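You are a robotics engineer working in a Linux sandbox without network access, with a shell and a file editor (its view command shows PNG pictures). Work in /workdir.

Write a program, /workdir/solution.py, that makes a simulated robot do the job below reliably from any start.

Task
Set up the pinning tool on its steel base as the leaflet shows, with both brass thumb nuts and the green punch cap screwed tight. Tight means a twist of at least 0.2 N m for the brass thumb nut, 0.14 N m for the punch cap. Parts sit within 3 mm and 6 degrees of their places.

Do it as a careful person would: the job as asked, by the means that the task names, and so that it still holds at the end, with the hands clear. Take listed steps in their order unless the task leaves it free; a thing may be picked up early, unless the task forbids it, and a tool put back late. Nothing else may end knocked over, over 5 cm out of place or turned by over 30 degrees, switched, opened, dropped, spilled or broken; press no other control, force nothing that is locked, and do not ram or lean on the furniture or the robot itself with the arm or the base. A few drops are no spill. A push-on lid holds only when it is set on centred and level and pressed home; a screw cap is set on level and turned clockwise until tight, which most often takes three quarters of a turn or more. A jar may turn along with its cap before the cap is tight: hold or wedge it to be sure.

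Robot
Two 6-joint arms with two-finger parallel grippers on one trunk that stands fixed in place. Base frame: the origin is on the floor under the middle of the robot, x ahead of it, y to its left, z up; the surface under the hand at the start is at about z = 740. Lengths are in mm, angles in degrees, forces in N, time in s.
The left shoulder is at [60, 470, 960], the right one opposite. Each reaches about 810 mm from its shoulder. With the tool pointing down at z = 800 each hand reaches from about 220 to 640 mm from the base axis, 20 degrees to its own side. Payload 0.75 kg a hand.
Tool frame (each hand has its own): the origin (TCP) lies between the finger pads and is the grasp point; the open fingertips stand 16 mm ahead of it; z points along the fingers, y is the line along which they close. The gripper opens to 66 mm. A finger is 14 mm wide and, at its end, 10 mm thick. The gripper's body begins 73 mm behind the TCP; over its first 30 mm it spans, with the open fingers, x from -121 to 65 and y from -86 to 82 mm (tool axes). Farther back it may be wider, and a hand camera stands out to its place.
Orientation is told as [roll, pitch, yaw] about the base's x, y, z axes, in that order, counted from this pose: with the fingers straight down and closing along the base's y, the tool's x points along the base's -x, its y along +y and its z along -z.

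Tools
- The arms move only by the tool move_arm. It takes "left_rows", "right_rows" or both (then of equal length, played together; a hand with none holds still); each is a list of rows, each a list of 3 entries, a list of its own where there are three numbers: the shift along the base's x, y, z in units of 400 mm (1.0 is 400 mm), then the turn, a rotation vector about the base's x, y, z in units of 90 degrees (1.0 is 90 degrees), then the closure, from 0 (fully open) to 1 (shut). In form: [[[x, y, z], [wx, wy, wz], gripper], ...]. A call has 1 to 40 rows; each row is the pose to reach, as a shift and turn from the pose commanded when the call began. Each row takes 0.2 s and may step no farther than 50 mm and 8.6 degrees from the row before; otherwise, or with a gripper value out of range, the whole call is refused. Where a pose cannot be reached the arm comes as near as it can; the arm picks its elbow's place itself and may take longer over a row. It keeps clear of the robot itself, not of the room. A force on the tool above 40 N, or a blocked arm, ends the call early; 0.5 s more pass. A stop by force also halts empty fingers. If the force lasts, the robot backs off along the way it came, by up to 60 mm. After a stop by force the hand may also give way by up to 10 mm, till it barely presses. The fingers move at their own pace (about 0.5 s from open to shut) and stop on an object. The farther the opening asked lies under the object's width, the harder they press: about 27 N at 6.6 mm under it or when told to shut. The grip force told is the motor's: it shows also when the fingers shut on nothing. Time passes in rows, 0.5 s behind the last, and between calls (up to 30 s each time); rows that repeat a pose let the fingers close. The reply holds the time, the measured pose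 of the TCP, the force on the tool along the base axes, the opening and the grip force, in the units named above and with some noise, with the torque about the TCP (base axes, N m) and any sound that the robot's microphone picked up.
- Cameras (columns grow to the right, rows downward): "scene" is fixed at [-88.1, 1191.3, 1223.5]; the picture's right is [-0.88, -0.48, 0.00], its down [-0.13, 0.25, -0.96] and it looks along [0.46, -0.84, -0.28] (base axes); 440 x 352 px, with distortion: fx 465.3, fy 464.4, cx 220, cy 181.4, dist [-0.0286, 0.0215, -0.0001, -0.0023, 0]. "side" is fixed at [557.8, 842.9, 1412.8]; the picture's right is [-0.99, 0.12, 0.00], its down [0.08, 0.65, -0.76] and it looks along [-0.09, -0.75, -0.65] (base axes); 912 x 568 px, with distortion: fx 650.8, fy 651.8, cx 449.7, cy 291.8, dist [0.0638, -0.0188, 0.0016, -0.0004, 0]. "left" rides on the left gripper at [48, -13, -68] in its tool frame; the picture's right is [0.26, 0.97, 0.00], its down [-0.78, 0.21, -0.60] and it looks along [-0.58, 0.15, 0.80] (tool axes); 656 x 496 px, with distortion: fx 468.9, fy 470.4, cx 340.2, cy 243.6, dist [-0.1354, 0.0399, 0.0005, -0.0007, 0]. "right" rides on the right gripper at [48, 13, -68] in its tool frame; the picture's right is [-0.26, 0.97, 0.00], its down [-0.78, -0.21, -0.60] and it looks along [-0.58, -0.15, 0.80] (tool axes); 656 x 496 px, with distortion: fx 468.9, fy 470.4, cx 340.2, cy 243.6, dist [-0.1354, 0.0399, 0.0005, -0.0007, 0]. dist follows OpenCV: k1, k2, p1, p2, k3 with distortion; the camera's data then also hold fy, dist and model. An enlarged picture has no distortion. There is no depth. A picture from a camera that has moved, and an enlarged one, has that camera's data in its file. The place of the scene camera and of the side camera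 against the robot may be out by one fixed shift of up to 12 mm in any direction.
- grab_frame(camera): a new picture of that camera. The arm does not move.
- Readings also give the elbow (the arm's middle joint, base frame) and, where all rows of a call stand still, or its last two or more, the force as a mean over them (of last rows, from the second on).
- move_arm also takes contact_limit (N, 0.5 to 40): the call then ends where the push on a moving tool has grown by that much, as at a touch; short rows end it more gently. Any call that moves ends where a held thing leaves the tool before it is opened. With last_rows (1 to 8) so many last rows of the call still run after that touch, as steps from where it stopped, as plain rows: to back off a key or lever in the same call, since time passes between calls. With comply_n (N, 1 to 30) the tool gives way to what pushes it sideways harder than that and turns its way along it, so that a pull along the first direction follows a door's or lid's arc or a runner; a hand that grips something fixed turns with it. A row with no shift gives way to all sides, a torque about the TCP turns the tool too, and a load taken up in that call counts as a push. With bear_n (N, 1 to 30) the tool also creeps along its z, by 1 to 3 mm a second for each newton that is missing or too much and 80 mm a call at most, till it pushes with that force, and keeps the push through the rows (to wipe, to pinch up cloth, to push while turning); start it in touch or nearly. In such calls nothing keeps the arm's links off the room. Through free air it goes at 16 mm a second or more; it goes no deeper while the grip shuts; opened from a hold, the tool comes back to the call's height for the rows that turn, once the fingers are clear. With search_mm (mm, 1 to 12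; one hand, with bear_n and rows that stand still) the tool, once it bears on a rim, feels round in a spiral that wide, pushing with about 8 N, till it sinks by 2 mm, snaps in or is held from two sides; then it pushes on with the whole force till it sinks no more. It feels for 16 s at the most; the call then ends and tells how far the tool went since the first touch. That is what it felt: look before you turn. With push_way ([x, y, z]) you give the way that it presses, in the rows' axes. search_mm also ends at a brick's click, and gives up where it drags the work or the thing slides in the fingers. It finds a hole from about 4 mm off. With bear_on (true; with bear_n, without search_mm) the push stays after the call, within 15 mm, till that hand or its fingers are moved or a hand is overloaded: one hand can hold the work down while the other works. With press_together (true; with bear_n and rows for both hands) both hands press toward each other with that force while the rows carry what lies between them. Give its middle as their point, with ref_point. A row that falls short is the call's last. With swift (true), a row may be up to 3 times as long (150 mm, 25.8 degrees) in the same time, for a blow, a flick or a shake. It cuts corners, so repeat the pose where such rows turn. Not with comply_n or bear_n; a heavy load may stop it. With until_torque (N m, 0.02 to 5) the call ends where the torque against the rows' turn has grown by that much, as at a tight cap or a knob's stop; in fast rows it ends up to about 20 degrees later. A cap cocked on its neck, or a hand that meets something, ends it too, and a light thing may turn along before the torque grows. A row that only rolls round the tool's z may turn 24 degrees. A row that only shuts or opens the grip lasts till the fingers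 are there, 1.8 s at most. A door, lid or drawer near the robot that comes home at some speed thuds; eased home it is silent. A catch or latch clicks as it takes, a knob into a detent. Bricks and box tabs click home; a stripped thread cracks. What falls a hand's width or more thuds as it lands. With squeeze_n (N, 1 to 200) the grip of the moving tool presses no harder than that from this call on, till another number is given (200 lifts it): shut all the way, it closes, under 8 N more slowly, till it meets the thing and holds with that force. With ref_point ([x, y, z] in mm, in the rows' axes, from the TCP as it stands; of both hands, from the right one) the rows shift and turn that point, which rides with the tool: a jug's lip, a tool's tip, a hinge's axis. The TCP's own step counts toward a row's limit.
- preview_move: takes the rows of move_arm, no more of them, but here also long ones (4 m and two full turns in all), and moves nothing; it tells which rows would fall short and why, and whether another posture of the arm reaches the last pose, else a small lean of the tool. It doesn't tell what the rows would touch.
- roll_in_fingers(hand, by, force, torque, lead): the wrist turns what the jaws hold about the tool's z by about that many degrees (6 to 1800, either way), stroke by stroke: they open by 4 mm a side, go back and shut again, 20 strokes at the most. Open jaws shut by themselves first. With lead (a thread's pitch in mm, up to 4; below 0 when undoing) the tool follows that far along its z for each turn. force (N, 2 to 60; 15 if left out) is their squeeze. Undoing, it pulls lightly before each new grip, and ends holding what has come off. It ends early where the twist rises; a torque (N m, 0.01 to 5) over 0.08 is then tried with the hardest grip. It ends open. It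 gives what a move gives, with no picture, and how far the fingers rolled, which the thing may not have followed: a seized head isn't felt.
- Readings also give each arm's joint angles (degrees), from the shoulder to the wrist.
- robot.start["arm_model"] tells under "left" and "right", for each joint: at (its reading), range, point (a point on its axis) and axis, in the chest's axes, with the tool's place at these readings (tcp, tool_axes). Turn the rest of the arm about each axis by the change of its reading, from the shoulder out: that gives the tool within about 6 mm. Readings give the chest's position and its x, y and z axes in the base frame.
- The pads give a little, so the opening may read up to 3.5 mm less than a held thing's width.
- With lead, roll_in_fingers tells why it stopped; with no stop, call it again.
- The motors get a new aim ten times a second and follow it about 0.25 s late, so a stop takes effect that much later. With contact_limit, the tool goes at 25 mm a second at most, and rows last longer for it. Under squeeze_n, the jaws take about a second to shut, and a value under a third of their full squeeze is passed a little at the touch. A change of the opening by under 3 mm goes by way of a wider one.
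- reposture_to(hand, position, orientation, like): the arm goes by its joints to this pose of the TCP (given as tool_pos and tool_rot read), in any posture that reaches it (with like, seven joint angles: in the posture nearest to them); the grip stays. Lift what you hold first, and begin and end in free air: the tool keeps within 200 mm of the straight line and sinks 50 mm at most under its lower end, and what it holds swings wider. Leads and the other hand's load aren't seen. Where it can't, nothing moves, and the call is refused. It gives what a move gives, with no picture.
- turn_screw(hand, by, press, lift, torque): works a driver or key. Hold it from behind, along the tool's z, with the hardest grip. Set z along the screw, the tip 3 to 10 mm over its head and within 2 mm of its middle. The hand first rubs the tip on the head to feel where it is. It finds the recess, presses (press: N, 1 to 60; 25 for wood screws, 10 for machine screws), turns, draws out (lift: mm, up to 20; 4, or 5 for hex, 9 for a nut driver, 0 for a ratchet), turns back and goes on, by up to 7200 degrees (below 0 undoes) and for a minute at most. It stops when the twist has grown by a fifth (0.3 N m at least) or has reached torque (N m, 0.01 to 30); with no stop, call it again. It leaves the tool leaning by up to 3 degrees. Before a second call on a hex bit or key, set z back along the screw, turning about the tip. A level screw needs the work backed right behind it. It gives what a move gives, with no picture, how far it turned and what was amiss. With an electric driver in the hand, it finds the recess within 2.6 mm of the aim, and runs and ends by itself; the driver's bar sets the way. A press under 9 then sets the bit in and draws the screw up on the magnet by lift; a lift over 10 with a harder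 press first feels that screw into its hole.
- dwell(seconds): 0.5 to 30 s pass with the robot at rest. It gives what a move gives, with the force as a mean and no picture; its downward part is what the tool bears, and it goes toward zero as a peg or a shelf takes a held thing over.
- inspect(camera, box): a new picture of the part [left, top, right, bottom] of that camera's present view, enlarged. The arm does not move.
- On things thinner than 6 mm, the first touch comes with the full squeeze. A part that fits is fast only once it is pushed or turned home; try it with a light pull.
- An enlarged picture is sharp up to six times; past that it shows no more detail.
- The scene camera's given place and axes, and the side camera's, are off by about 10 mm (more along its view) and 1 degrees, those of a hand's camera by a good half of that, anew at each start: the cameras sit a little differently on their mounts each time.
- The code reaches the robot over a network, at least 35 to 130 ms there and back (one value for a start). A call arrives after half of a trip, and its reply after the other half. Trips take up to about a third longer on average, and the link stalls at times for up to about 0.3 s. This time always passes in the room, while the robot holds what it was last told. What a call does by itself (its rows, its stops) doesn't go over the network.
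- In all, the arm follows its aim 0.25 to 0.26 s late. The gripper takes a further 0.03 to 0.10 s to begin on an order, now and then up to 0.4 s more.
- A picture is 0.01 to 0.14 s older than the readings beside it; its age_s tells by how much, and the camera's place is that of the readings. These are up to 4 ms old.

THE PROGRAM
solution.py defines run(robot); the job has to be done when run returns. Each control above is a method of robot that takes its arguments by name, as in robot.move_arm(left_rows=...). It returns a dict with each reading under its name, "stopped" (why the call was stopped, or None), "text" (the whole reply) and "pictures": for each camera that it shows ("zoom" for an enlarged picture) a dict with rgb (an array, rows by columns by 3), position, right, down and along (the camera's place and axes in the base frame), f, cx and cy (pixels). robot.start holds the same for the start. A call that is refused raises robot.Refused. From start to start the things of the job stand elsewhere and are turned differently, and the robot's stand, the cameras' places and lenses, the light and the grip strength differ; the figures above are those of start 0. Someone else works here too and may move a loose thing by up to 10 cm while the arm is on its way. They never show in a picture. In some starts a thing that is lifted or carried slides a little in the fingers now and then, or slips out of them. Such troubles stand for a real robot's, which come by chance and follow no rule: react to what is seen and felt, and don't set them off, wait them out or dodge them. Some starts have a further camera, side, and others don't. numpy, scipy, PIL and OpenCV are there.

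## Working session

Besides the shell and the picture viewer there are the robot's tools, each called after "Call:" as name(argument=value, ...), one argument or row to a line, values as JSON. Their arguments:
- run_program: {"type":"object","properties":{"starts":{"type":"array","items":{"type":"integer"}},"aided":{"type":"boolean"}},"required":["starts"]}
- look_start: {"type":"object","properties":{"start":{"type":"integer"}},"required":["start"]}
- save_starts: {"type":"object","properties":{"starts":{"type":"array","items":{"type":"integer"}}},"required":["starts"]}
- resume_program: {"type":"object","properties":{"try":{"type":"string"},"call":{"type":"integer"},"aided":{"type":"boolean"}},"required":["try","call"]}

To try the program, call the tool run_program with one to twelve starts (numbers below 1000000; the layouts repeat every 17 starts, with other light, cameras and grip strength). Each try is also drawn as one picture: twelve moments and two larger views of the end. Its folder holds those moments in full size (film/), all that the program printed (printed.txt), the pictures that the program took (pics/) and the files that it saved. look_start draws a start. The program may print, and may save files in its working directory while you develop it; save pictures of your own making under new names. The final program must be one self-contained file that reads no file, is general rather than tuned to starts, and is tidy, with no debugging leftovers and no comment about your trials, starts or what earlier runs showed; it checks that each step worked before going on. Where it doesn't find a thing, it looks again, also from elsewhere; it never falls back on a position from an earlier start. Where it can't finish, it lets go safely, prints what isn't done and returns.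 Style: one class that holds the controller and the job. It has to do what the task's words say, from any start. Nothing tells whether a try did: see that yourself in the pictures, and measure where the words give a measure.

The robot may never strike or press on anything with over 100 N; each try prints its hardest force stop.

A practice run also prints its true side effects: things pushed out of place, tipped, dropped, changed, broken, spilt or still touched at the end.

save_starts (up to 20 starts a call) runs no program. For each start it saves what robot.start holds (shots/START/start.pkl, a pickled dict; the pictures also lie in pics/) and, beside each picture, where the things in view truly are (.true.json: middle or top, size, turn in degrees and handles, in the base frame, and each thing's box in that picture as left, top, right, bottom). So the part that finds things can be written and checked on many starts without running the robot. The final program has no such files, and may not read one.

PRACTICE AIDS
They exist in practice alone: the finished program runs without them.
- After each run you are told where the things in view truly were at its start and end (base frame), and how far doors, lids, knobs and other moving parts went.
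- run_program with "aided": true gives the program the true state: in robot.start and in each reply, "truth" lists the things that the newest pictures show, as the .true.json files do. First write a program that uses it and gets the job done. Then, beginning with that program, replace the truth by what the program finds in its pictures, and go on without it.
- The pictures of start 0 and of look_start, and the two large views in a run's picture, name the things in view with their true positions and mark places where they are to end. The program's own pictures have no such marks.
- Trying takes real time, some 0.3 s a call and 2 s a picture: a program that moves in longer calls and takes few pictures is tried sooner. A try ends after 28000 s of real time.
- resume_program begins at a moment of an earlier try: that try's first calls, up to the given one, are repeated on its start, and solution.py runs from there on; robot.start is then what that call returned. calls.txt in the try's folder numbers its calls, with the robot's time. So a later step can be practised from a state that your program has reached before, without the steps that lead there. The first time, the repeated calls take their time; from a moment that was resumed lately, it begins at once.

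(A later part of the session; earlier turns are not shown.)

```bash
cd /workdir; cat src/h_work.py
```

```text
    # ------------------------------------------------------------ taking and setting down

    def look(self, hand, thing, *doubts, slides=()):
        """Takes a picture and refines the estimate; tells whether the thing is where it is thought to be."""
        sinking = -own_axes(self.place_of(thing))[:, 2]
        doubts = [(0 * sinking, doubt) for doubt in doubts] + [(slide * sinking, doubts[0]) for slide in slides]
        self.absorb(self.take_view(hand), {thing.name: doubts})
        self.log("look", {other.name: round(other.score, 2) for other in self.known() if other.score})
        return thing.score > GOOD_FIT

    def look_at_loose(self, hand, thing):
        own = own_axes(thing.pose)
        return self.look(hand, thing, own @ spread(4, 0.1, 0.3, 6) @ own.T, own @ spread(6, 2, 2, 14) @ own.T)

    def look_at_held(self, thing):
        """Measures a part in the fingers; it may have slid, even till they have shut on a narrower piece of it."""
        for point, _, width, *_ in GRIPS[thing.kind] + SPARE_GRIPS.get(thing.kind, []):
            if abs(self.arms[thing.holder].width - width) < 3 and width < thing.taken.width - 6:
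                thing.pose = pose(-apply(thing.pose, np.array([point]))[0] * Y) @ thing.pose
                thing.taken.width = width
        return self.look(thing.holder, thing, self.in_fingers(thing, [2.5, 0.1, 2.5], [1, 6, 1]),
                         self.in_fingers(thing, [5, 0.1, 5], [3, 16, 3]),
                         slides=np.arange(6, min(thing.form.radius, 25), 6))

    def look_at_work(self, thing):
        """Makes sure that the held part is in the fingers and that the base has stayed in its place."""
        if not self.look_at_held(thing):
            raise RuntimeError(f"the {thing.name} is not seen in the fingers")
        if self.of("base")[0].doubted:
            raise RuntimeError("the base is not where it was")

    @staticmethod
    def in_fingers(thing, shifts, turns):
        """Covariance of a held part's pose for shifts and turns (degrees) along the tool's axes, about the pads."""
        own = adjoint(inv(thing.pose) @ pose(9 * Z))
        return own @ np.diag(np.r_[shifts, np.radians(turns)] ** 2) @ own.T

    def take_hold(self, hand, thing, option):
        """Makes the part ride with the tool; the shut fingers have centred and squared it."""
        held = inv(self.tool(hand)) @ thing.pose
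        point, across = apply(held, option.point[None])[0], held[:3, :3] @ option.grip[:3, 1]
        if option.axis is None:
            across = Y - held[:3, 2] * held[1, 2]
        held = pose(point * [1, 0, 1], np.cross(across / norm(across), Y)) @ pose(-point) @ held
        thing.pose, thing.holder, self.arms[hand].held = held, hand, thing
        self.derive(thing, held, 0, self.in_fingers(thing, [0.7, 0.25, 0.6], [0.7, 1.2, 0.7]))

    def close_on(self, hand, thing, T, width, tolerance):
        """Brings the open fingers round a part and shuts them."""
        opening = self.arms[hand].width
        self.slide(hand, T)
        self.learn(hand)
        self.steer(hand, T, tolerance, 10 * Z)
        gripped = self.set_fingers(hand, 0, rows=5)
        self.log("gripped", thing.name, gripped, width)
        if not -4.5 < gripped - width < 2:
            self.let_go(hand, opening)
            raise RuntimeError(f"the fingers did not close on the {thing.name}")

    def approach(self, thing, option):
        """Looks at a part from near by and grips it."""
        hand = option.hand
        self.travel(hand, thing.pose @ option.grip @ pose(-STANDOFF * Z), option.opening)
        for near in (False, True):
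            if near:
                T = thing.pose @ option.grip @ pose(-16 * Z)
                self.slide(hand, T)
                self.learn(hand)
                self.steer(hand, T, 2, 10 * Z)
            if not self.look_at_loose(hand, thing):
                thing.doubted = True
                raise RuntimeError(f"the {thing.name} is not where it was")
        self.close_on(hand, thing, thing.pose @ option.grip, option.width, 1.2)

    def fetch(self, thing, option):
        """Grips a part and lifts it."""
        hand = option.hand
        self.set_down(thing, thing.pose @ option.flip, spread(0, 0, 0, 0), thing)
        self.approach(thing, option)
        thing.taken = varied(option, stage=thing.pose)
        self.take_hold(hand, thing, option)
        heights = np.arange(18, 90, 6)
        lifted = np.array([raised(self.place_of(thing), height) for height in heights])
        free = heights[np.argmax(self.clearance(lifted, part_balls(thing.form)) > 0)]
        self.slide(hand, raised(self.tool(hand), free + 8), pace=10)
        self.learn(hand)

    def let_go(self, hand, opening):
        """Opens the fingers and lifts the hand clear."""
        arm = self.arms[hand]
        if arm.held:
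            thing, T = arm.held, self.place_of(arm.held)
            thing.holder = arm.held = None
            self.set_down(thing, T, spread(0.7, 0.7, 1, 1))
        self.set_fingers(hand, opening)
        self.slide(hand, raised(self.tool(hand), 30))
        self.learn(hand)

    def lower(self, thing, goal, force, stride):
        """Feeds a held part straight down to a position, pushing harder where it sticks; gives what is left to go."""
        hand, push = thing.holder, 0
        arm, end = self.arms[hand], pose(goal[:3, 3] - self.place_of(thing)[:3, 3]) @ self.tool(hand)
        left = self.place_of(thing)[2, 3] - goal[2, 3]
        while left > 1 + push / 6 and push <= force:
            step = min(left, stride)
            aim = self.joints_for(hand, raised(end, left - step))
            aim = np.where(np.abs(aim - arm.q) < np.radians([0.15, 0, 0, 0.4, 0, 0.4]), arm.q, aim)
            reply = self.drive(hand, [aim], 4 + push, push)
            before, left = left, self.place_of(thing)[2, 3] - goal[2, 3]
            self.log("  lower", push, left, (self.place_of(thing) - goal)[:2, 3], reply[hand + "_ft_force"])
            push += 3 * (before - left < 0.35 * step)
        return left

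    def hover(self, thing, goal, height):
        """The tool's pose that holds the part at this height over a goal pose."""
        return raised(goal, height) @ inv(thing.pose)

    def stage(self, thing, option):
        """Sets the held part down on the mat."""
        hand = thing.holder
        self.travel(hand, self.hover(thing, option.stage, 28))
        self.steer(hand, self.hover(thing, option.stage, 12 if self.look_at_held(thing) else 28), 3)
        self.lower(thing, raised(option.stage, -2), 0, 6)
        self.bear(hand, 0)
        place = self.place_of(thing)[:3, 3] - option.stage[:3, 3]
        self.let_go(hand, option.opening)
        self.set_down(thing, pose(place * [1, 1, 0]) @ option.stage, spread(1, 0.1, 0.1, 2))

    # ------------------------------------------------------------ fitting

    def seat_of(self, step):
        """Where a step's part is to go; springs and bar are aimed at the tops of the pillars as they stand."""
        T = self.of(step.support)[0].pose @ pose(step.place)
        if step.kind in ("spring", "bar"):
            tops = sorted((apply(pillar.pose, 85 * Z[None])[0] for pillar in self.of("pillar")),
                          key=lambda top: (top - T[:3, 3]) @ T[:3, 0])
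            if step.kind == "spring":
                T[:2, 3] = tops[int(step.place[0] > 0)][:2]
            else:
                way = tops[1] - tops[0]
                T = pose([*np.mean(tops, 0)[:2], T[2, 3]], np.arctan2(way[1], way[0]) * Z)
        return T

    def engage(self, thing, step, turn):
        """Brings the held part over its pin or hole and feels it in; tells whether it went all the way down."""
        hand = thing.holder
        self.look_at_work(thing)
        for height in (13, 4):
            T = self.hover(thing, self.seat_of(step) @ turn, step.entries[0] + height)
            self.slide(hand, T, pace=8)
            self.learn(hand)
            self.steer(hand, T, 2.5, thing.pose[:3, 3], 2)
        self.look_at_work(thing)
        seat = self.seat_of(step) @ turn
        for entry in step.entries:
            self.align(hand, self.hover(thing, seat, entry + 4), thing.pose[:3, 3])
            self.log("seat", seat[:3, 3], "part", untwist(inv(seat) @ self.place_of(thing)) * [1, 1, 1, 57, 57, 57])
            if self.lower(thing, raised(seat, max(entry - 6, step.release)), 6, 5) > 3:
                return False
        return self.lower(thing, raised(seat, step.release - 0.5), 9, 12) < 3.5

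    def misplacement(self, thing, step):
        """How far a part is from its place: sideways, upward, and in degrees."""
        seat = self.of(step.support)[0].pose @ pose(step.place)
        errors = np.array([untwist(inv(seat @ turn) @ thing.pose) for turn in SYMMETRIES[step.kind]])
        error = errors[norm(errors[:, 3:]).argmin()]
        if not thing.form.round:
            return norm(error[:2]), error[2], norm(error[3:]) / DEG
        top = error[:3] + np.cross(error[3:], thing.form.size[2] * Z)
        return min(norm(error[:2]), norm(top[:2])), error[2], norm(error[3:5]) / DEG

    def insert(self, thing, step, option):
        """Fits the held part, lets go of it and checks by sight that it sits in its place."""
        hand, support, option.grip = thing.holder, self.of(step.support)[0], inv(thing.pose)
        turns = SYMMETRIES[step.kind]
        turn = turns[self.goal_costs(thing, option, raised(self.seat_of(step), step.release) @ turns).argmin()]
        self.travel(hand, self.hover(thing, self.seat_of(step) @ turn, step.entries[0] + 24))
        for feel in FEELS:
            if self.engage(thing, step, feel @ turn):
                break
            rise = self.seat_of(step)[2, 3] + step.entries[0] + 18 - self.place_of(thing)[2, 3]
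            self.slide(hand, raised(self.tool(hand), rise), pace=8)
            self.learn(hand)
            self.jog()
        else:
            raise RuntimeError(f"the {thing.name} does not go in")
        self.bear(hand, 0)
        held, rest = inv(support.pose) @ self.place_of(thing), step.release * (step.kind in SCREWS)
        self.log("seated", thing.name, held[:3, 3])
        self.let_go(hand, option.width + RELEASE)
        seat = raised(support.pose @ pose(step.place), rest) @ spin(Z, np.arctan2(held[1, 0], held[0, 0]) / DEG)
        self.set_down(thing, seat, spread(0.5, 0.7, 0.7, 2), support)
        thing.placed = step
        self.check_place(hand, thing)

    def sits(self, thing, step):
        """Whether a part is in its place; a nut or cap may still stand on the top of its thread."""
        aside, above, degrees = self.misplacement(thing, step)
        askew = 8 if step.kind in ("spring", "punch") else 5.5
        return aside < 3 and degrees < askew and -3 < above < 2.8 + step.release * (step.kind in SCREWS)

    def check_place(self, hand, thing):
        """Makes sure by sight, if need be from elsewhere too, that a part sits in its place."""
        support = self.of(thing.placed.support)[0]
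        place = inv(support.pose) @ thing.pose
        stations = self.stations(middle_of(thing.form, thing.pose), thing.form.radius)[:2]
        doubts = spread(0.5, 6, 2, 4), spread(4, 6, 12, 10)
        self.jog()
        while not (self.look(hand, thing, *doubts) and self.sits(thing, thing.placed)):
            self.log("unsure", thing.name, thing.score > GOOD_FIT, *self.misplacement(thing, thing.placed))
            if not stations:
                thing.placed, thing.doubted = None, thing.score < GOOD_FIT
                raise RuntimeError(f"the {thing.name} does not sit in its place")
            self.set_down(thing, support.pose @ place, spread(0.5, 0.7, 0.7, 2), support)
            hand = stations[0].hand
            self.travel(hand, stations.pop(0).tool, OPEN)
        self.log("placed", thing.name, thing.score > GOOD_FIT, *self.misplacement(thing, thing.placed))
        return hand

    def sweep(self, hand, tools, **options):
        """Moves each joint by as much as it changes along these poses of the tool."""
        joints = self.joints_for(hand, tools)
        return self.drive(hand, self.arms[hand].q + joints[1:] - joints[0], **options)

    def twist_felt(self, hand, reply):
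        return -np.dot(reply[hand + "_wrist_torque"], self.tool_reading(reply, hand)[:3, 2])

    def wring(self, hand, tools, enough):
        """Turns on in small steps till the wrist feels enough twist; gives the most that it felt."""
        most = 0
        for step in range(min(len(tools) - 1, 14)):
            most = max(most, self.twist_felt(hand, self.sweep(hand, tools[step:step + 2], until_torque=1)))
            self.log("  wring", step, most, self.arms[hand].width)
            if most > enough:
                break
        return most

    def reach_for_screw(self, thing, step, height, end=0):
        """Takes a hand over a nut or cap, at the start or the end of a stroke; gives the hand and the stroke."""
        plan = self.plan_strokes(thing, self.seat_of(step))
        if not np.isfinite(plan.cost):
            raise RuntimeError(f"the {thing.name} cannot be turned from any side")
        self.travel(plan.hand, raised(self.seat_of(step), height + 25) @ plan.grips[end], SCREWS[thing.kind].opening)
        self.look(plan.hand, thing, spread(0.5, 3, 2, 4))
        return plan.hand, plan.grips

    def tighten(self, thing, step):
        """Turns a nut or cap that stands on its thread, stroke by stroke, till it has taken the twist asked for."""
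        screw, support = SCREWS[thing.kind], self.of(step.support)[0]
        height = np.clip(self.misplacement(thing, step)[1], 0, 10)
        hand, grips = self.reach_for_screw(thing, step, height)
        frictions, twists, snug = [0.07], [0], False
        for stroke in range(650 // len(grips)):
            heights = np.linspace(height, max(height - len(grips) / 30, 0), len(grips))
            tools = np.array([raised(self.seat_of(step), z) @ grip for z, grip in zip(heights, grips)])
            self.close_on(hand, thing, tools[0], screw.width, 2.2)
            before = inv(self.seat_of(step)) @ self.tool(hand) @ inv(grips[0])  # DEV
            if snug:
                friction = np.median(frictions)
                twists.append(self.wring(hand, tools, 1.4 * screw.tight + friction) - friction)
                snug = twists[-1] > 0.5 * screw.tight
            else:
                reply = self.sweep(hand, tools, until_torque=0.8 * screw.tight)
                snug = bool(reply["stopped"])
                frictions += [] if snug else [self.twist_felt(hand, reply)]
            self.log("stroke", stroke, height, before[:3, 3], frictions[-1], twists)
            self.set_fingers(hand, screw.opening, rows=2)
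            if max(twists) > 1.3 * screw.tight or sum(twist > 0.5 * screw.tight for twist in twists) > 3:
                break
            height, done = heights[-1], norm(self.joints_for(hand, tools) - self.arms[hand].q).argmin()
            self.drive(hand, self.joints_for(hand, raised(self.seat_of(step), height + 8) @ grips[done::-1]))
            self.learn(hand)
            if stroke % 5 == 4:
                self.jog()
                self.set_down(thing, raised(self.seat_of(step), height), spread(0.4, 2, 0.7, 2), support)
                self.look(hand, thing, spread(0.5, 3, 2, 4))
                self.log("progress", self.misplacement(thing, step))
        self.let_go(hand, screw.opening)
        self.set_down(thing, self.seat_of(step), spread(0.4, 1, 0.7, 2), support)
        self.log("tightened", thing.name, twists)
        hand = self.check_place(hand, thing)
        if max(twists) < screw.tight or self.misplacement(thing, step)[1] > 2.8:
            raise RuntimeError(f"the {thing.name} is not tight")
        return hand

    def check_clamp(self, hand, nut):
        """If the clamp under a tight nut has swung, slackens the nut and turns the clamp back into line."""
        clamp = min(self.of("clamp"), key=lambda clamp: norm(clamp.pose[:3, 3] - nut.pose[:3, 3]))
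        self.look(hand, clamp, spread(0.4, 0.2, 0.5, 5), spread(0.4, 0.2, 0.5, 15))
        self.log("clamp", clamp.score, self.misplacement(clamp, clamp.placed))
        if self.misplacement(clamp, clamp.placed)[2] < 4:
            return
        hand, grips = self.reach_for_screw(nut, nut.placed, 0, -1)
        tools, screw = self.seat_of(nut.placed) @ grips[::-1], SCREWS["nut"]
        self.close_on(hand, nut, tools[0], screw.width, 2.2)
        self.sweep(hand, tools)
        self.let_go(hand, screw.opening)
        for option in [option for option in self.picks(clamp, clamp.pose) if option.axis is X][:1]:
            self.approach(clamp, option)
            seat = max(self.seat_of(clamp.placed) @ SYMMETRIES["clamp"], key=lambda T: T[:3, 0] @ clamp.pose[:3, 0])
            self.sweep(option.hand, np.array([clamp.pose, seat]) @ option.grip)
            self.let_go(option.hand, option.opening)
            self.set_down(clamp, seat, spread(0.5, 0.3, 0.5, 3), self.of("base")[0])
        raise RuntimeError(f"the {clamp.name} had swung")

    # ------------------------------------------------------------ the job

    def recover(self):
        """After a mishap: notes what a hand has lost, puts back what it still holds, and doubts a base near by."""
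        base = self.of("base")[0]
        for hand, arm in self.arms.items():
            thing = arm.held
            arm.mishaps.append(self.tool(hand))
            base.doubted |= bool(thing) and norm(self.place_of(thing)[:3, 3] - base.pose[:3, 3]) < 130
            if thing and self.set_fingers(hand, 0) < 3:
                here, there = self.place_of(thing)[:2, 3], thing.taken.stage[:2, 3]
                thing.whereabouts = np.r_[here + (there - here) * 60 / max(norm(there - here), 120), self.table]
                thing.pose = thing.holder = arm.held = None
            if self.tool(hand)[2, 3] < self.table + 150:
                self.slide(hand, raised(self.tool(hand), 30))
            if arm.held:
                self.stage(thing, thing.taken)

    def persist(self, action, *arguments):
        """Carries out an action, trying again after each of a few mishaps."""
        for attempt in range(PATIENCE):
            try:
                return action(*arguments)
            except self.troubles as trouble:
                self.log("TROUBLE", trouble, type(trouble) is not RuntimeError and __import__("traceback").format_exc() or "")
                for _ in range(3):
                    with suppress(*self.troubles):
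                        self.recover()
                        break
                if attempt == PATIENCE - 1 or any(arm.held for arm in self.arms.values()):
                    raise

    def check_base(self):
        """Looks at a base that may have been moved, and if need be finds it anew with all that is on it."""
        base = self.of("base")[0]
        self.jog()
        for station in self.stations(middle_of(base.form, base.pose), base.form.radius)[:2]:
            self.travel(station.hand, station.tool, OPEN)
            if self.look(station.hand, base) and base.score > 0.65:
                return
        riders, last = [(thing, inv(base.pose) @ thing.pose) for thing in self.things if thing.placed], base.pose
        self.search(base)
        if base.pose is None:
            base.pose, base.doubted = last, True
            raise RuntimeError("the base is not found")
        for thing, place in riders:
            self.set_down(thing, base.pose @ place, spread(0.3, 0.3, 0.5, 1), base)

    def search_lost(self, kind):
        """Looks again for the things that were not where they should be, and for those of this kind not yet found."""
        if self.of("base")[0].doubted:
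            self.check_base()
        for thing in self.things:
            lost = thing.kind == kind if thing.pose is None else thing.doubted
            if lost and thing.kind in GRIPS and not thing.placed:
                self.search(thing)

    def place_part(self, step):
        """Brings a loose part of the step's kind to its place, by way of the mat if need be."""
        for _ in range(5):
            self.search_lost(step.kind)
            goals = raised(self.seat_of(step), step.release) @ SYMMETRIES[step.kind]
            loose = [thing for thing in self.of(step.kind) if not thing.placed and thing.pose is not None]
            if not loose:
                raise RuntimeError(f"the {step.kind} is not found")
            for thing in loose:
                if self.sits(thing, step):
                    thing.placed = step
                    return
            thing = min(loose, key=lambda thing: self.plan_carry(thing, thing.pose, goals).total)
            option = self.plan(thing, goals)
            if not np.isfinite(option.total):
                thing, option = self.plan_clearing(thing)
            self.log("plan", thing.name, option.hand, option.total, option.stage is not None, np.degrees(self.joints_for(option.hand, thing.pose @ option.flip @ option.grip)))
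            self.fetch(thing, option)
            if option.stage is None:
                return self.insert(thing, step, option)
            self.stage(thing, option)
        raise RuntimeError(f"the {step.kind} cannot be brought to its place")

    def do_step(self, step):
        if not any(thing.placed is step for thing in self.things):
            self.place_part(step)
        thing = next(thing for thing in self.things if thing.placed is step)
        if step.kind in SCREWS:
            hand = self.tighten(thing, step)
            if step.kind == "nut":
                self.check_clamp(hand, thing)

    def move_early(self, thing):
        """Moves a part to a free spot if the half-built tool would wall it in."""
        self.search_lost(thing.kind)
        option = thing.pose is not None and self.plan_early_move(thing)
        if option:
            self.log("early", thing.name, option.hand, option.total, option.stage[:2, 3])
            self.fetch(thing, option)
            self.stage(thing, option)

    def withdraw(self):
        """Sets down anything still held, if need be just where it is, and takes both hands away from the work."""
        for hand, arm in self.arms.items():
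            if arm.held:
                self.lower(arm.held, pose([*self.place_of(arm.held)[:2, 3], self.table]), 0, 8)
                self.let_go(hand, arm.held.taken.opening)
        for hand in HANDS:
            self.park(hand)

    def run(self):
        steps = list(STEPS)
        try:
            self.start_arms()
            self.persist(self.survey)
            for thing in self.things:
                if thing.kind in GRIPS:
                    self.persist(self.move_early, thing)
            while steps:
                self.persist(self.do_step, steps[0])
                steps.pop(0)
        except self.troubles as trouble:
            print(f"Stopped: {trouble}. Not done: {', '.join(step.kind for step in steps)}.")
        try:
            self.persist(self.withdraw)
        except self.troubles as trouble:
            print(f"The hands are not clear: {trouble}.")


def run(robot):
    PinningToolJob(robot).run()
```

```bash
cd /workdir; ls runs | tail -15; ls runs/028_start61; cat runs/028_start61/printed.txt; sed -n 380,500p runs/028_start61/calls.txt | cut -c1-220
```

```text
027_start47
027_start49
027_start50
028_start51
028_start52
028_start53
028_start55
028_start58
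028_start59
028_start60
028_start61
028_start63
028_start65
028_start66
028_start67
calls.txt
film
film.png
pics
printed.txt
solution.py
Stopped: the pillar 1 is not seen in the fingers. Not done: pillar, spring, spring, bar, punch, cap.
380 844.0 s move_arm
381 849.9 s move_arm
382 851.3 s move_arm
383 852.8 s move_arm
384 858.5 s move_arm
385 859.5 s move_arm
386 865.4 s move_arm
387 866.8 s move_arm
388 868.3 s move_arm
389 874.0 s move_arm
390 875.2 s move_arm
391 880.1 s move_arm
392 880.1 s grab_frame
393 881.7 s move_arm
394 883.3 s move_arm
395 884.0 s move_arm
396 884.9 s move_arm
397 885.7 s move_arm
398 886.8 s move_arm
399 888.0 s move_arm
400 889.7 s move_arm
401 890.0 s grab_frame
402 890.3 s grab_frame
403 891.9 s reposture_to
404 893.6 s move_arm
405 893.6 s grab_frame
406 897.0 s move_arm
407 897.0 s grab_frame
408 904.1 s move_arm
409 904.2 s grab_frame
410 907.7 s move_arm
411 907.8 s grab_frame
412 914.3 s move_arm
413 914.4 s grab_frame
414 918.9 s move_arm
415 919.0 s grab_frame
416 928.2 s move_arm
417 928.3 s grab_frame
418 930.2 s move_arm
419 930.3 s grab_frame
420 931.7 s move_arm
421 933.2 s move_arm
422 935.6 s move_arm
423 939.5 s move_arm
424 939.5 s grab_frame
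425 944.3 s move_arm
426 945.3 s move_arm
427 945.3 s grab_frame
428 948.0 s move_arm
429 948.9 s move_arm
430 950.5 s move_arm
431 951.8 s move_arm
432 953.0 s move_arm
433 954.8 s move_arm
434 955.0 s grab_frame
435 958.6 s move_arm
436 958.6 s grab_frame
437 960.0 s move_arm
438 960.0 s grab_frame
439 961.4 s move_arm
440 962.2 s move_arm
441 963.7 s move_arm
442 966.1 s move_arm
443 970.2 s move_arm
444 970.2 s grab_frame
445 974.4 s move_arm
446 976.1 s move_arm
447 980.8 s move_arm
448 982.8 s move_arm
449 983.9 s move_arm
450 985.7 s move_arm
451 987.2 s move_arm
452 989.2 s move_arm
453 990.4 s move_arm
454 992.1 s move_arm
455 993.7 s move_arm
456 995.8 s move_arm
457 997.7 s move_arm
458 998.9 s move_arm
459 1000.4 s move_arm
460 1005.6 s move_arm
```

```bash
cd /workdir; cat src/f_move.py src/g_plan.py
```

```text
    # ------------------------------------------------------------ moving

    @staticmethod
    def tool_reading(reply, hand):
        roll, pitch, yaw = reply[hand + "_tool_rot"]
        return pose(reply[hand + "_tool_pos"]) @ spin(Z, yaw) @ spin(Y, pitch) @ spin(X, roll) @ DOWN

    @staticmethod
    def mirrored(hand, entry):
        x, y, z, yaw, lean = entry
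        side = 1 if hand == "left" else -1
        return pointing_down([x, side * y, z], side * yaw, lean)

    def note(self, reply):
        for hand, arm in self.arms.items():
            arm.q, arm.width = inverse(hand, self.tool_reading(reply, hand)), reply[hand + "_width"]
            arm.angles, arm.force = reply[hand + "_joint angles"], np.array(reply[hand + "_ft_force"])
        return reply

    def holding_command(self, hand, q, force=0):
        """The joint commands at which the arm rests at these readings and bears down with this force."""
        return q + self.arms[hand].bias + (SAG - force) * self.point_rates(hand, q, 0 * Z)[0][2] / STIFFNESS

    def play(self, hand, commands, **options):
        """Sends joint commands as rows, in as many calls as they need; ends at a stop."""
        arm, tools = self.arms[hand], [forward(hand, q) for q in commands]
        done = 0
        while done < len(commands):
            origin, rows = forward(hand, arm.command), []
            for T in tools[done:done + 40]:
                turn = unrot(T[:3, :3] @ origin[:3, :3].T) / (90 * DEG)
                if norm(turn) > 1.7:
                    break
                rows.append([((T[:3, 3] - origin[:3, 3]) / 400).tolist(), turn.tolist(), float(arm.closure)])
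            done += len(rows)
            reply = self.note(self.robot.move_arm(**{hand + "_rows": rows}, **options))
            arm.command = commands[done - 1]
            if "out of reach" in reply["text"]:
                reply["stopped"] = "a pose is out of reach"
            if reply["stopped"]:
                self.log("stopped", reply["stopped"])
                arm.command, arm.aim, arm.synced = self.holding_command(hand, arm.q), arm.q, False
                break
        return reply

    def glide(self, hand, a, b, pace):
        """Joint commands from a to b, easing in and out, with rows of at most pace mm."""
        b = np.clip(b, -JOINT_STOP, JOINT_STOP)
        tools = [forward(hand, q) for q in np.linspace(a, b, 7)]
        steps = np.array([untwist(inv(T) @ U) for T, U in zip(tools, tools[1:])])
        rows = 6 * max(norm(steps[:, :3]).max() / pace, norm(steps[:, 3:]).max() / (7.5 * DEG))
        count = int(rows) + (3 if rows > 1.5 else 1)
        shares = np.minimum(np.minimum(np.arange(count) + 1, count - np.arange(count)), 2)
        return list(a + np.outer(np.cumsum(shares) / shares.sum(), b - a))

    def drive(self, hand, aims, pace=35, force=0, **options):
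        """Moves through joint readings, leading each joint by its sag and by the dead band of its friction."""
        arm = self.arms[hand]
        commands, here = [arm.command], arm.q
        for aim in np.clip(aims, -JOINT_STOP, JOINT_STOP):
            moving = np.abs(aim - here) > 0.01 * DEG
            lead = np.sign(aim - here) * SLACK
            command = np.where(moving, self.holding_command(hand, aim, force) + lead, commands[-1])
            commands += self.glide(hand, commands[-1], command, pace)
            here = aim
        arm.aim, arm.parked = here, False
        reply = self.play(hand, commands[1:], **options)
        if reply["stopped"] and not options:
            raise RuntimeError(f"the {hand} arm was stopped: {reply['stopped']}")
        return reply

    def learn(self, hand, gain=0.3):
        """After a move through free air, takes part of what the joints fell short into the next commands."""
        arm = self.arms[hand]
        short = norm(forward(hand, arm.aim)[:3, 3] - forward(hand, arm.q)[:3, 3])
        if short > 5 and norm(arm.force * [1, 1, arm.force[2] > 0]) > 12:
            self.bear(hand, 0)
            raise RuntimeError(f"the {hand} hand has met something")
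        arm.bias = np.clip(arm.bias + gain * (arm.aim - arm.q), -3 * DEG, 3 * DEG)

    def bear(self, hand, force):
        """Stays where the tool is and bears down with this force."""
        arm = self.arms[hand]
        return self.play(hand, self.glide(hand, arm.command, self.holding_command(hand, arm.q, force), 6))

    def set_fingers(self, hand, opening, rows=3):
        """Opens or shuts the fingers, with the arm leaning neither way."""
        arm = self.arms[hand]
        arm.closure = np.clip(1 - opening / OPEN, 0, 1)
        command = np.r_[self.holding_command(hand, arm.q)[:3], arm.command[3:]]
        self.play(hand, self.glide(hand, arm.command, command, 20) + [command] * (rows - 1))
        return arm.width

    def slide(self, hand, T, pace=15):
        """Moves the tool on a straight line to a pose nearby."""
        start = self.tool(hand)
        shift, turn = T[:3, 3] - start[:3, 3], unrot(start[:3, :3].T @ T[:3, :3])
        count = int(norm(shift) / 25) + 1
        self.drive(hand, [self.joints_for(hand, pose(shift * k / count) @ start @ pose(turn=turn * k / count))
                          for k in range(1, count + 1)], pace)

    def steer(self, hand, T, tolerance, point=(0, 0, 0), tries=4):
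        """Brings a point of the tool to where it is at the pose T; wrist joints that are nearly right stay still."""
        arm, point = self.arms[hand], np.array([point], float)
        for attempt in range(tries + 1):
            aim = self.joints_for(hand, T)
            still = np.abs(aim - arm.q) < np.radians([0, 0, 0, 1, 1, 0.6])
            error = norm(apply(T, point) - apply(self.tool(hand), point))[0]
            if attempt == tries or (error < tolerance and still[3:].all()):
                break
            aim[3:] = np.where(still[3:], arm.q[3:], aim[3:])
            for _ in range(2):
                rates, now = self.point_rates(hand, aim, point)
                aim[:3] += np.linalg.solve(rates[:, :3], apply(T, point)[0] - now)
            self.drive(hand, [aim], 12)
            self.learn(hand)
        self.log("steer", attempt, error)
        return error

    def point_rates(self, hand, q, point):
        """How a point of the tool moves with each joint, and where it is."""
        arm = self.arms[hand]
        tool, points, axes = chain(hand, q + arm.offset + arm.wander)
        place = apply(tool, np.reshape(point, (1, 3)))[0]
        return np.cross(axes, place - points).T, place

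    def align(self, hand, T, point, tolerance=0.7, tries=4):
        """Trims the sideways place of a point of the tool with the waist and the wrist's pitch alone."""
        arm, goal = self.arms[hand], apply(T, np.array([point], float))[0]
        for attempt in range(tries + 1):
            rates, now = self.point_rates(hand, arm.q, point)
            error = (goal - now)[:2]
            self.log("  align", attempt, error, now[2] - goal[2])
            if attempt == tries or norm(error) < tolerance + 0.1 * attempt:
                break
            rates = rates[:2, [0, 4]]
            change = np.linalg.lstsq(rates, error, rcond=None)[0]
            aim = arm.q.copy()
            aim[[0, 4]] += np.clip(change, -2 * DEG, 2 * DEG) * (np.abs(change) * norm(rates.T) > 0.6 * tolerance)
            self.drive(hand, [aim], 12)
            self.learn(hand, 0.4)
        return norm(error)

    # ------------------------------------------------------------ keeping clear

    @contextmanager
    def counting_on(self, obstacles):
        """For a while, keeps clear also of things that may be there or are yet to come."""
        self.planned = obstacles
        try:
            yield
        finally:
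            self.planned = []

    def clearance(self, tools, balls, apart=(), on_table=0):
        """For a stack of tool poses, the least gap to the table and to the things; some balls may go near the table."""
        points = apply(tools, balls[:, :3])
        gaps = (points[..., 2] - self.table - balls[:, 3])[:, on_table:].min(1)
        low, high = points.min(1) - 70, points.max(1) + 70
        for thing in [*self.known(), *self.planned, BODY]:
            middle = middle_of(thing.form, thing.pose)
            near = norm(middle - np.clip(middle, low, high)) < thing.form.radius
            if near.any() and not thing.holder and all(thing is not other for other in apart):
                local = apply(inv(thing.pose), points[near])
                gaps[near] = np.minimum(gaps[near], (distance(thing.form.solids, local) - balls[:, 3]).min(1))
        return gaps

    def route_margin(self, hand, corners, balls):
        """How much more room than needed a path through these joint readings has; less is needed near its ends."""
        path = np.vstack([np.linspace(a, b, int(np.abs(b - a).max() / (2.5 * DEG)) + 3)
                          for a, b in zip(corners, corners[1:])])
        tools = np.array([self.tool(hand, q) for q in path])
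        gaps = self.clearance(tools, balls)
        needed = np.full(len(path), 20.0)
        for end in (0, -1):
            needed = np.minimum(needed, gaps[end] - 2 + 0.25 * norm(tools[:, :3, 3] - tools[end, :3, 3]))
        return ((gaps - needed) * np.where(gaps > 5, 0.4, 1)).min()

    def travel(self, hand, T, opening=None):
        """Takes the tool to a pose by the lowest of a few routes that is clear."""
        arm = self.arms[hand]
        for other in HANDS:
            if other != hand:
                self.park(other)
        if not arm.synced:
            with suppress(self.robot.Refused):
                self.reposture(hand, arm.command)
        if opening is not None:
            arm.closure = 1 - opening / OPEN
        balls = hand_balls(hand, max(arm.width, opening or 0))
        if arm.held:
            part = part_balls(arm.held.form)
            balls = np.vstack([balls, np.c_[apply(arm.held.pose, part[:, :3]), part[:, 3]]])
        ends, best = (self.tool(hand), T), (-np.inf, None)
        for lift, tuck in product((0, 25, 50, 80, 120, 170), (0, 40, 100)):
            height, corners = max(end[2, 3] for end in ends) + lift, [arm.q]
            for end in ends if lift + tuck else ():
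                inward = (SHOULDER[hand] - end[:3, 3]) * [1, 1, 0]
                q = self.joints_for(hand, pose(inward / norm(inward) * tuck + (height - end[2, 3]) * Z) @ end)
                corners.append(np.clip(q, JOINT_LOW - 4 * DEG, JOINT_HIGH + 4 * DEG))
            corners.append(self.joints_for(hand, T))
            best = max(best, (self.route_margin(hand, corners, balls), corners), key=lambda entry: entry[0])
            if best[0] >= 0:
                break
        self.log("travel", hand, T[:3, 3], lift, tuck, best[0])
        if best[0] < -8:
            raise RuntimeError(f"no clear way for the {hand} hand")
        self.drive(hand, best[1][1:], 28 if arm.held else 40)
        self.learn(hand)

    def park(self, hand):
        arm = self.arms[hand]
        if not arm.parked:
            others = [other for other in self.arms.values() if other is not arm]
            was, others[0].parked = others[0].parked, True
            self.travel(hand, self.mirrored(hand, PARK))
            arm.parked, others[0].parked = True, was

    def reposture(self, hand, command):
        """Gives the arm its pose outright, so that its command is known again after a stop."""
        arm, T = self.arms[hand], forward(hand, command)
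        R = (T @ DOWN)[:3, :3]
        angles = np.degrees([np.arctan2(R[2, 1], R[2, 2]), -np.arcsin(R[2, 0]), np.arctan2(R[1, 0], R[0, 0])])
        self.note(self.robot.reposture_to(hand=hand, position=T[:3, 3].tolist(), orientation=angles.tolist(),
                                          like=list(arm.angles)))
        arm.command, arm.synced = command, True

    def start_arms(self):
        for hand, arm in self.arms.items():
            self.reposture(hand, inverse(hand, self.mirrored(hand, PARK)))
            arm.parked = True

    # ------------------------------------------------------------ choosing grips

    def pose_costs(self, hand, tools, opening, thing, standoff=False):
        """How ill each of an array of working poses suits an arm; infinite where it cannot be taken."""
        q, balls = self.joints_for(hand, tools), hand_balls(hand, opening)
        costs = np.full(tools.shape[:-2], np.inf)
        fits = within_limits(q) & within_limits(self.joints_for(hand, raised(tools, 30)), 3 * DEG)
        if standoff:
            fits &= within_limits(self.joints_for(hand, tools @ pose(-STANDOFF * Z)), 2 * DEG)
        if fits.any():
            q, gaps = np.degrees(q[fits]), self.clearance(tools[fits], balls, [thing], on_table=12)
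            if standoff:
                gaps = np.minimum(gaps, self.clearance(tools[fits] @ pose(-STANDOFF * Z), balls, [thing]) - 2)
            costs[fits] = ((np.maximum(58 - q[:, 2], 0) / 11) ** 2 + (np.maximum(q[:, 1] - 62, 0) / 4) ** 2
                           + (q[:, 3] / 30) ** 2 + (q[:, 5] / 120) ** 4
                           + np.where(gaps > 0.5, 12 * np.exp(-gaps / 4), np.inf))
        for T in self.arms[hand].mishaps:
            aside, turned = norm((tools - T)[..., :2, 3]), norm(norm((tools - T)[..., :3, :3]))
            costs += 4 * np.exp(-(aside / 40) ** 2 - (turned / 0.6) ** 2)
        return costs

    def grip_poses(self, kind, T, point, axis, dip):
        """The tool poses that hold a part lying at T, in rows that differ only by its symmetry; and each row's lean."""
        place, leaning = apply(T, np.array([point], float))[0], []
        if axis is None and abs(T[2, 2]) > 0.97:
            ways = np.array([[rot(yaw * DEG * Z) @ Y for yaw in range(0, 360, 6)]])
        else:
            way = np.cross(Z, T[:3, 2]) / norm(T[:2, 2]) if axis is None else T[:3, :3] @ axis
            ways = np.array([[way], [-way]])[:2 if abs(way[2]) < 0.6 else 0]
        ways = ways if SHAPES[kind].round else ways.reshape(-1, 1, 3)[::1 if len(ways) > 1 else 3]
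        level = np.cross(ways, Z) / norm(ways[..., :2])[..., None]
        frames = np.tile(pose(place), (*ways.shape[:2], 1, 1))
        frames[..., :3, :3] = np.stack([level, ways, np.cross(level, ways)], -1)
        dip = min(dip, place[2] - apply(T, SHAPES[kind].edges[:, :3])[:, 2].min() - 1.5)
        for lean in LEANS:
            pads = apply(pointing_down(0 * Z, 0, lean), PAD)
            low = pads[:, 2].min()
            contact = np.average(pads, 0, np.exp(-((pads[:, 2] - low - dip) / 2.5) ** 2))
            leaning.append(pointing_down([-contact[0], 0, -low - dip], 0, lean))
        tools = frames @ np.array(leaning)[:, None, None]
        return tools.reshape(-1, ways.shape[1], 4, 4), np.repeat(LEANS, len(ways))

    def picks(self, thing, T, cramped=False):
        """The ways to take a part lying at T, the cheapest first; with both ends alike, either may become its top."""
        options, flips = [], [UPRIGHT]
        if thing.kind in REVERSIBLE and T[2, 2] < 0.5:
            flips.append(pose(2 * thing.form.middle) @ spin(Y, 180))
        grips = GRIPS[thing.kind] + SPARE_GRIPS.get(thing.kind, []) * cramped
        for flip, (point, axis, width, dip, penalty) in product(flips, grips):
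            tools, leans = self.grip_poses(thing.kind, T @ flip, point, axis, dip)
            opening = min(width + (7 if cramped else 14), OPEN)
            for hand in HANDS:
                costs = self.pose_costs(hand, tools, opening, thing, standoff=True)
                options += [Record(hand=hand, flip=flip, grip=inv(T @ flip) @ row[own.argmin()], point=np.array(point),
                                   axis=axis, width=width, opening=opening, cost=own.min() + penalty + (lean / 18) ** 2)
                            for row, own, lean in zip(tools, costs, leans) if np.isfinite(own.min())]
        return sorted(options, key=lambda option: option.cost)

    def goal_costs(self, thing, option, goals):
        """The cost of putting a part, held in this way, at each of the goal poses."""
        return self.pose_costs(option.hand, goals @ option.grip, option.width + RELEASE, thing)

    def plan_carry(self, thing, T, goals, limit=np.inf, memo=None):
        """The cheapest way to take a part from T to one of the goal poses with a single grip."""
        best, memo = Record(total=np.inf), {} if memo is None else memo
        for option in self.picks(thing, T):
            if option.cost < min(best.total, limit):
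                key = (option.hand, *option.grip[2 if thing.form.round else slice(3)].round(2).ravel())
                if key not in memo:
                    memo[key] = self.goal_costs(thing, option, goals).min()
                option.total, option.stage = option.cost + memo[key], None
                best = min(best, option, key=lambda entry: entry.total)
        return best

    def free_spots(self, thing):
        """Places on the bare mat where a part can be set down, those nearest to both arms first."""
        grid = np.mgrid[260:640:20, -300:500:20].reshape(2, -1).T
        reach = max(thing.form.radius, 40)
        ring = np.array([radius * rot(angle * DEG * Z)[:2, 0]
                         for radius in (reach / 2, reach) for angle in range(0, 360, 30)])
        bare = self.mat_seen(self.views, (grid[:, None] + ring).reshape(-1, 2))[0].reshape(len(grid), -1)
        spots = np.array([pose([*place, self.table]) for place in grid])
        room = self.clearance(spots, np.array([[0, 0, 10, reach], [0, 0, 100, 0]]), [thing], on_table=1)
        free = (bare.mean(1) > 0.9) & (room > 4)
        chosen = []
        for spot in sorted(spots[free], key=lambda T: max(norm(T[:3, 3] - shoulder) for shoulder in SHOULDER.values())):
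            if all(norm(spot[:3, 3] - other[:3, 3]) > 55 for other in chosen):
                chosen.append(spot)
        return chosen

    def free_places(self, thing, rests):
        """Poses in which a part can be set down on the bare mat."""
        lies = [spin(Z, yaw) @ rest for rest in rests
                for yaw in range(0, 360, 360 if thing.form.round and rest[2, 2] > 0.9 else 30)]
        return np.reshape([spot @ lie for spot in self.free_spots(thing) for lie in lies], (-1, 4, 4))

    def plan_relay(self, thing, options, goals, limit=np.inf):
        """The cheapest first carry to a spot on the mat from which the goal is reached with a second grip."""
        first, *others = RESTS[thing.kind][:2]
        places = self.free_places(thing, [first] + [rest for rest in others if rest[2, 2] > thing.pose[2, 2] - 0.5])
        best, options = Record(total=limit), options[:10] + options[10::len(options) // 20 + 1]
        if not len(places) or not options:
            return Record(total=np.inf)
        stages = places[:, None] @ SYMMETRIES[thing.kind]
        costs = np.array([option.cost + self.goal_costs(thing, option, stages) for option in options])
        firsts, memo = costs.min((0, 2)), {}
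        for number, index in enumerate(np.argsort(firsts)):
            if firsts[index] < best.total and (number < 40 or best.total == limit):
                total = firsts[index]
                total += self.plan_carry(thing, places[index], goals, best.total - total, memo).total
                if total < best.total:
                    which, turn = np.unravel_index(costs[:, index].argmin(), costs[:, index].shape)
                    best = varied(options[which], total=total, stage=stages[index, turn])
        return best if best.total < limit else Record(total=np.inf)

    def plan_shift(self, thing, options):
        """The cheapest carry that takes a part, much as it lies, to an easier spot on the mat."""
        best = Record(total=np.inf)
        for option in options[:10] + options[10::len(options) // 20 + 1]:
            upward = (thing.pose @ option.flip @ SYMMETRIES[thing.kind])[:, 2, :3]
            rest = max(RESTS[thing.kind], key=lambda rest: (upward @ rest[2, :3]).max())
            stages = (self.free_places(thing, [rest])[:144, None] @ SYMMETRIES[thing.kind]).reshape(-1, 4, 4)
            costs = option.cost + self.goal_costs(thing, option, stages) + np.linspace(0, 5, len(stages))
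            if len(stages) and costs.min() < best.total:
                best = varied(option, total=costs.min(), stage=stages[costs.argmin()])
        return best

    def plan(self, thing, goals):
        """The next carry on a part's way to its goal: with one grip, or by way of the mat where that is easier."""
        best, options = self.plan_carry(thing, thing.pose, goals), self.picks(thing, thing.pose)
        if best.total > 15:
            best = min(best, self.plan_relay(thing, options, goals, best.total - 7), key=lambda entry: entry.total)
        if not np.isfinite(best.total):
            homes = self.free_places(thing, RESTS[thing.kind][:1])[::3]
            best = self.plan_relay(thing, options, (homes[:, None] @ SYMMETRIES[thing.kind]).reshape(-1, 4, 4))
        if not np.isfinite(best.total):
            best = self.plan_shift(thing, options or self.picks(thing, thing.pose, cramped=True))
        return best

    def plan_clearing(self, thing):
        """A loose part that is in the way of taking this one, and the carry that takes it off."""
        for other in sorted(self.known(), key=lambda other: norm(other.pose[:3, 3] - thing.pose[:3, 3]))[1:6]:
            if other.kind in GRIPS and not other.placed:
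                T, other.pose = other.pose, None
                freed, other.pose = self.picks(thing, thing.pose, cramped=True), T
                option = self.plan_shift(other, self.picks(other, T) if freed else [])
                if np.isfinite(option.total):
                    return other, option
        thing.doubted = True
        raise RuntimeError(f"the {thing.name} is out of reach")

    def plan_early_move(self, thing):
        """A carry to the mat for a part that the half-built tool would wall in, or None."""
        now, frames, coming = self.picks(thing, thing.pose), {"base": self.of("base")[0].pose}, []
        for step in STEPS:
            frames[step.kind] = frames[step.support] @ pose(step.place)
            if step.kind == thing.kind:
                break
            coming.append(Record(form=SHAPES[step.kind], pose=frames[step.kind], holder=None))
        with self.counting_on(coming):
            later, plan = self.picks(thing, thing.pose), None
            if now and (not later or later[0].cost > now[0].cost + 7):
                plan = self.plan_relay(thing, now, raised(frames[step.kind], step.release) @ SYMMETRIES[step.kind])
        return plan if plan and np.isfinite(plan.total) else None

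    def plan_strokes(self, thing, seat):
        """The hand and the tool's poses, 6 degrees apart, of the best clockwise stroke on a seated nut or cap."""
        screw, best = SCREWS[thing.kind], Record(cost=np.inf)
        tools, leans = self.grip_poses(thing.kind, seat, screw.point, None, screw.dip)
        tools[leans == 0, :, :2, 3] = seat[:2, 3]
        tools, lean_costs = np.tile(tools[:, ::-1], (1, 2, 1, 1)), (leans / 14) ** 2 + 2 * (leans != 0)
        for hand in HANDS:
            costs = self.pose_costs(hand, tools, screw.opening, thing) + lean_costs[:, None]
            for count in (26, 21, 16, 11, 8):
                worst = np.lib.stride_tricks.sliding_window_view(costs, count, 1).max(2) + 200 / count
                row, first = np.unravel_index(worst.argmin(), worst.shape)
                if worst.min() < best.cost:
                    best = Record(cost=worst.min(), hand=hand, grips=inv(seat) @ tools[row, first:first + count])
        return best
```

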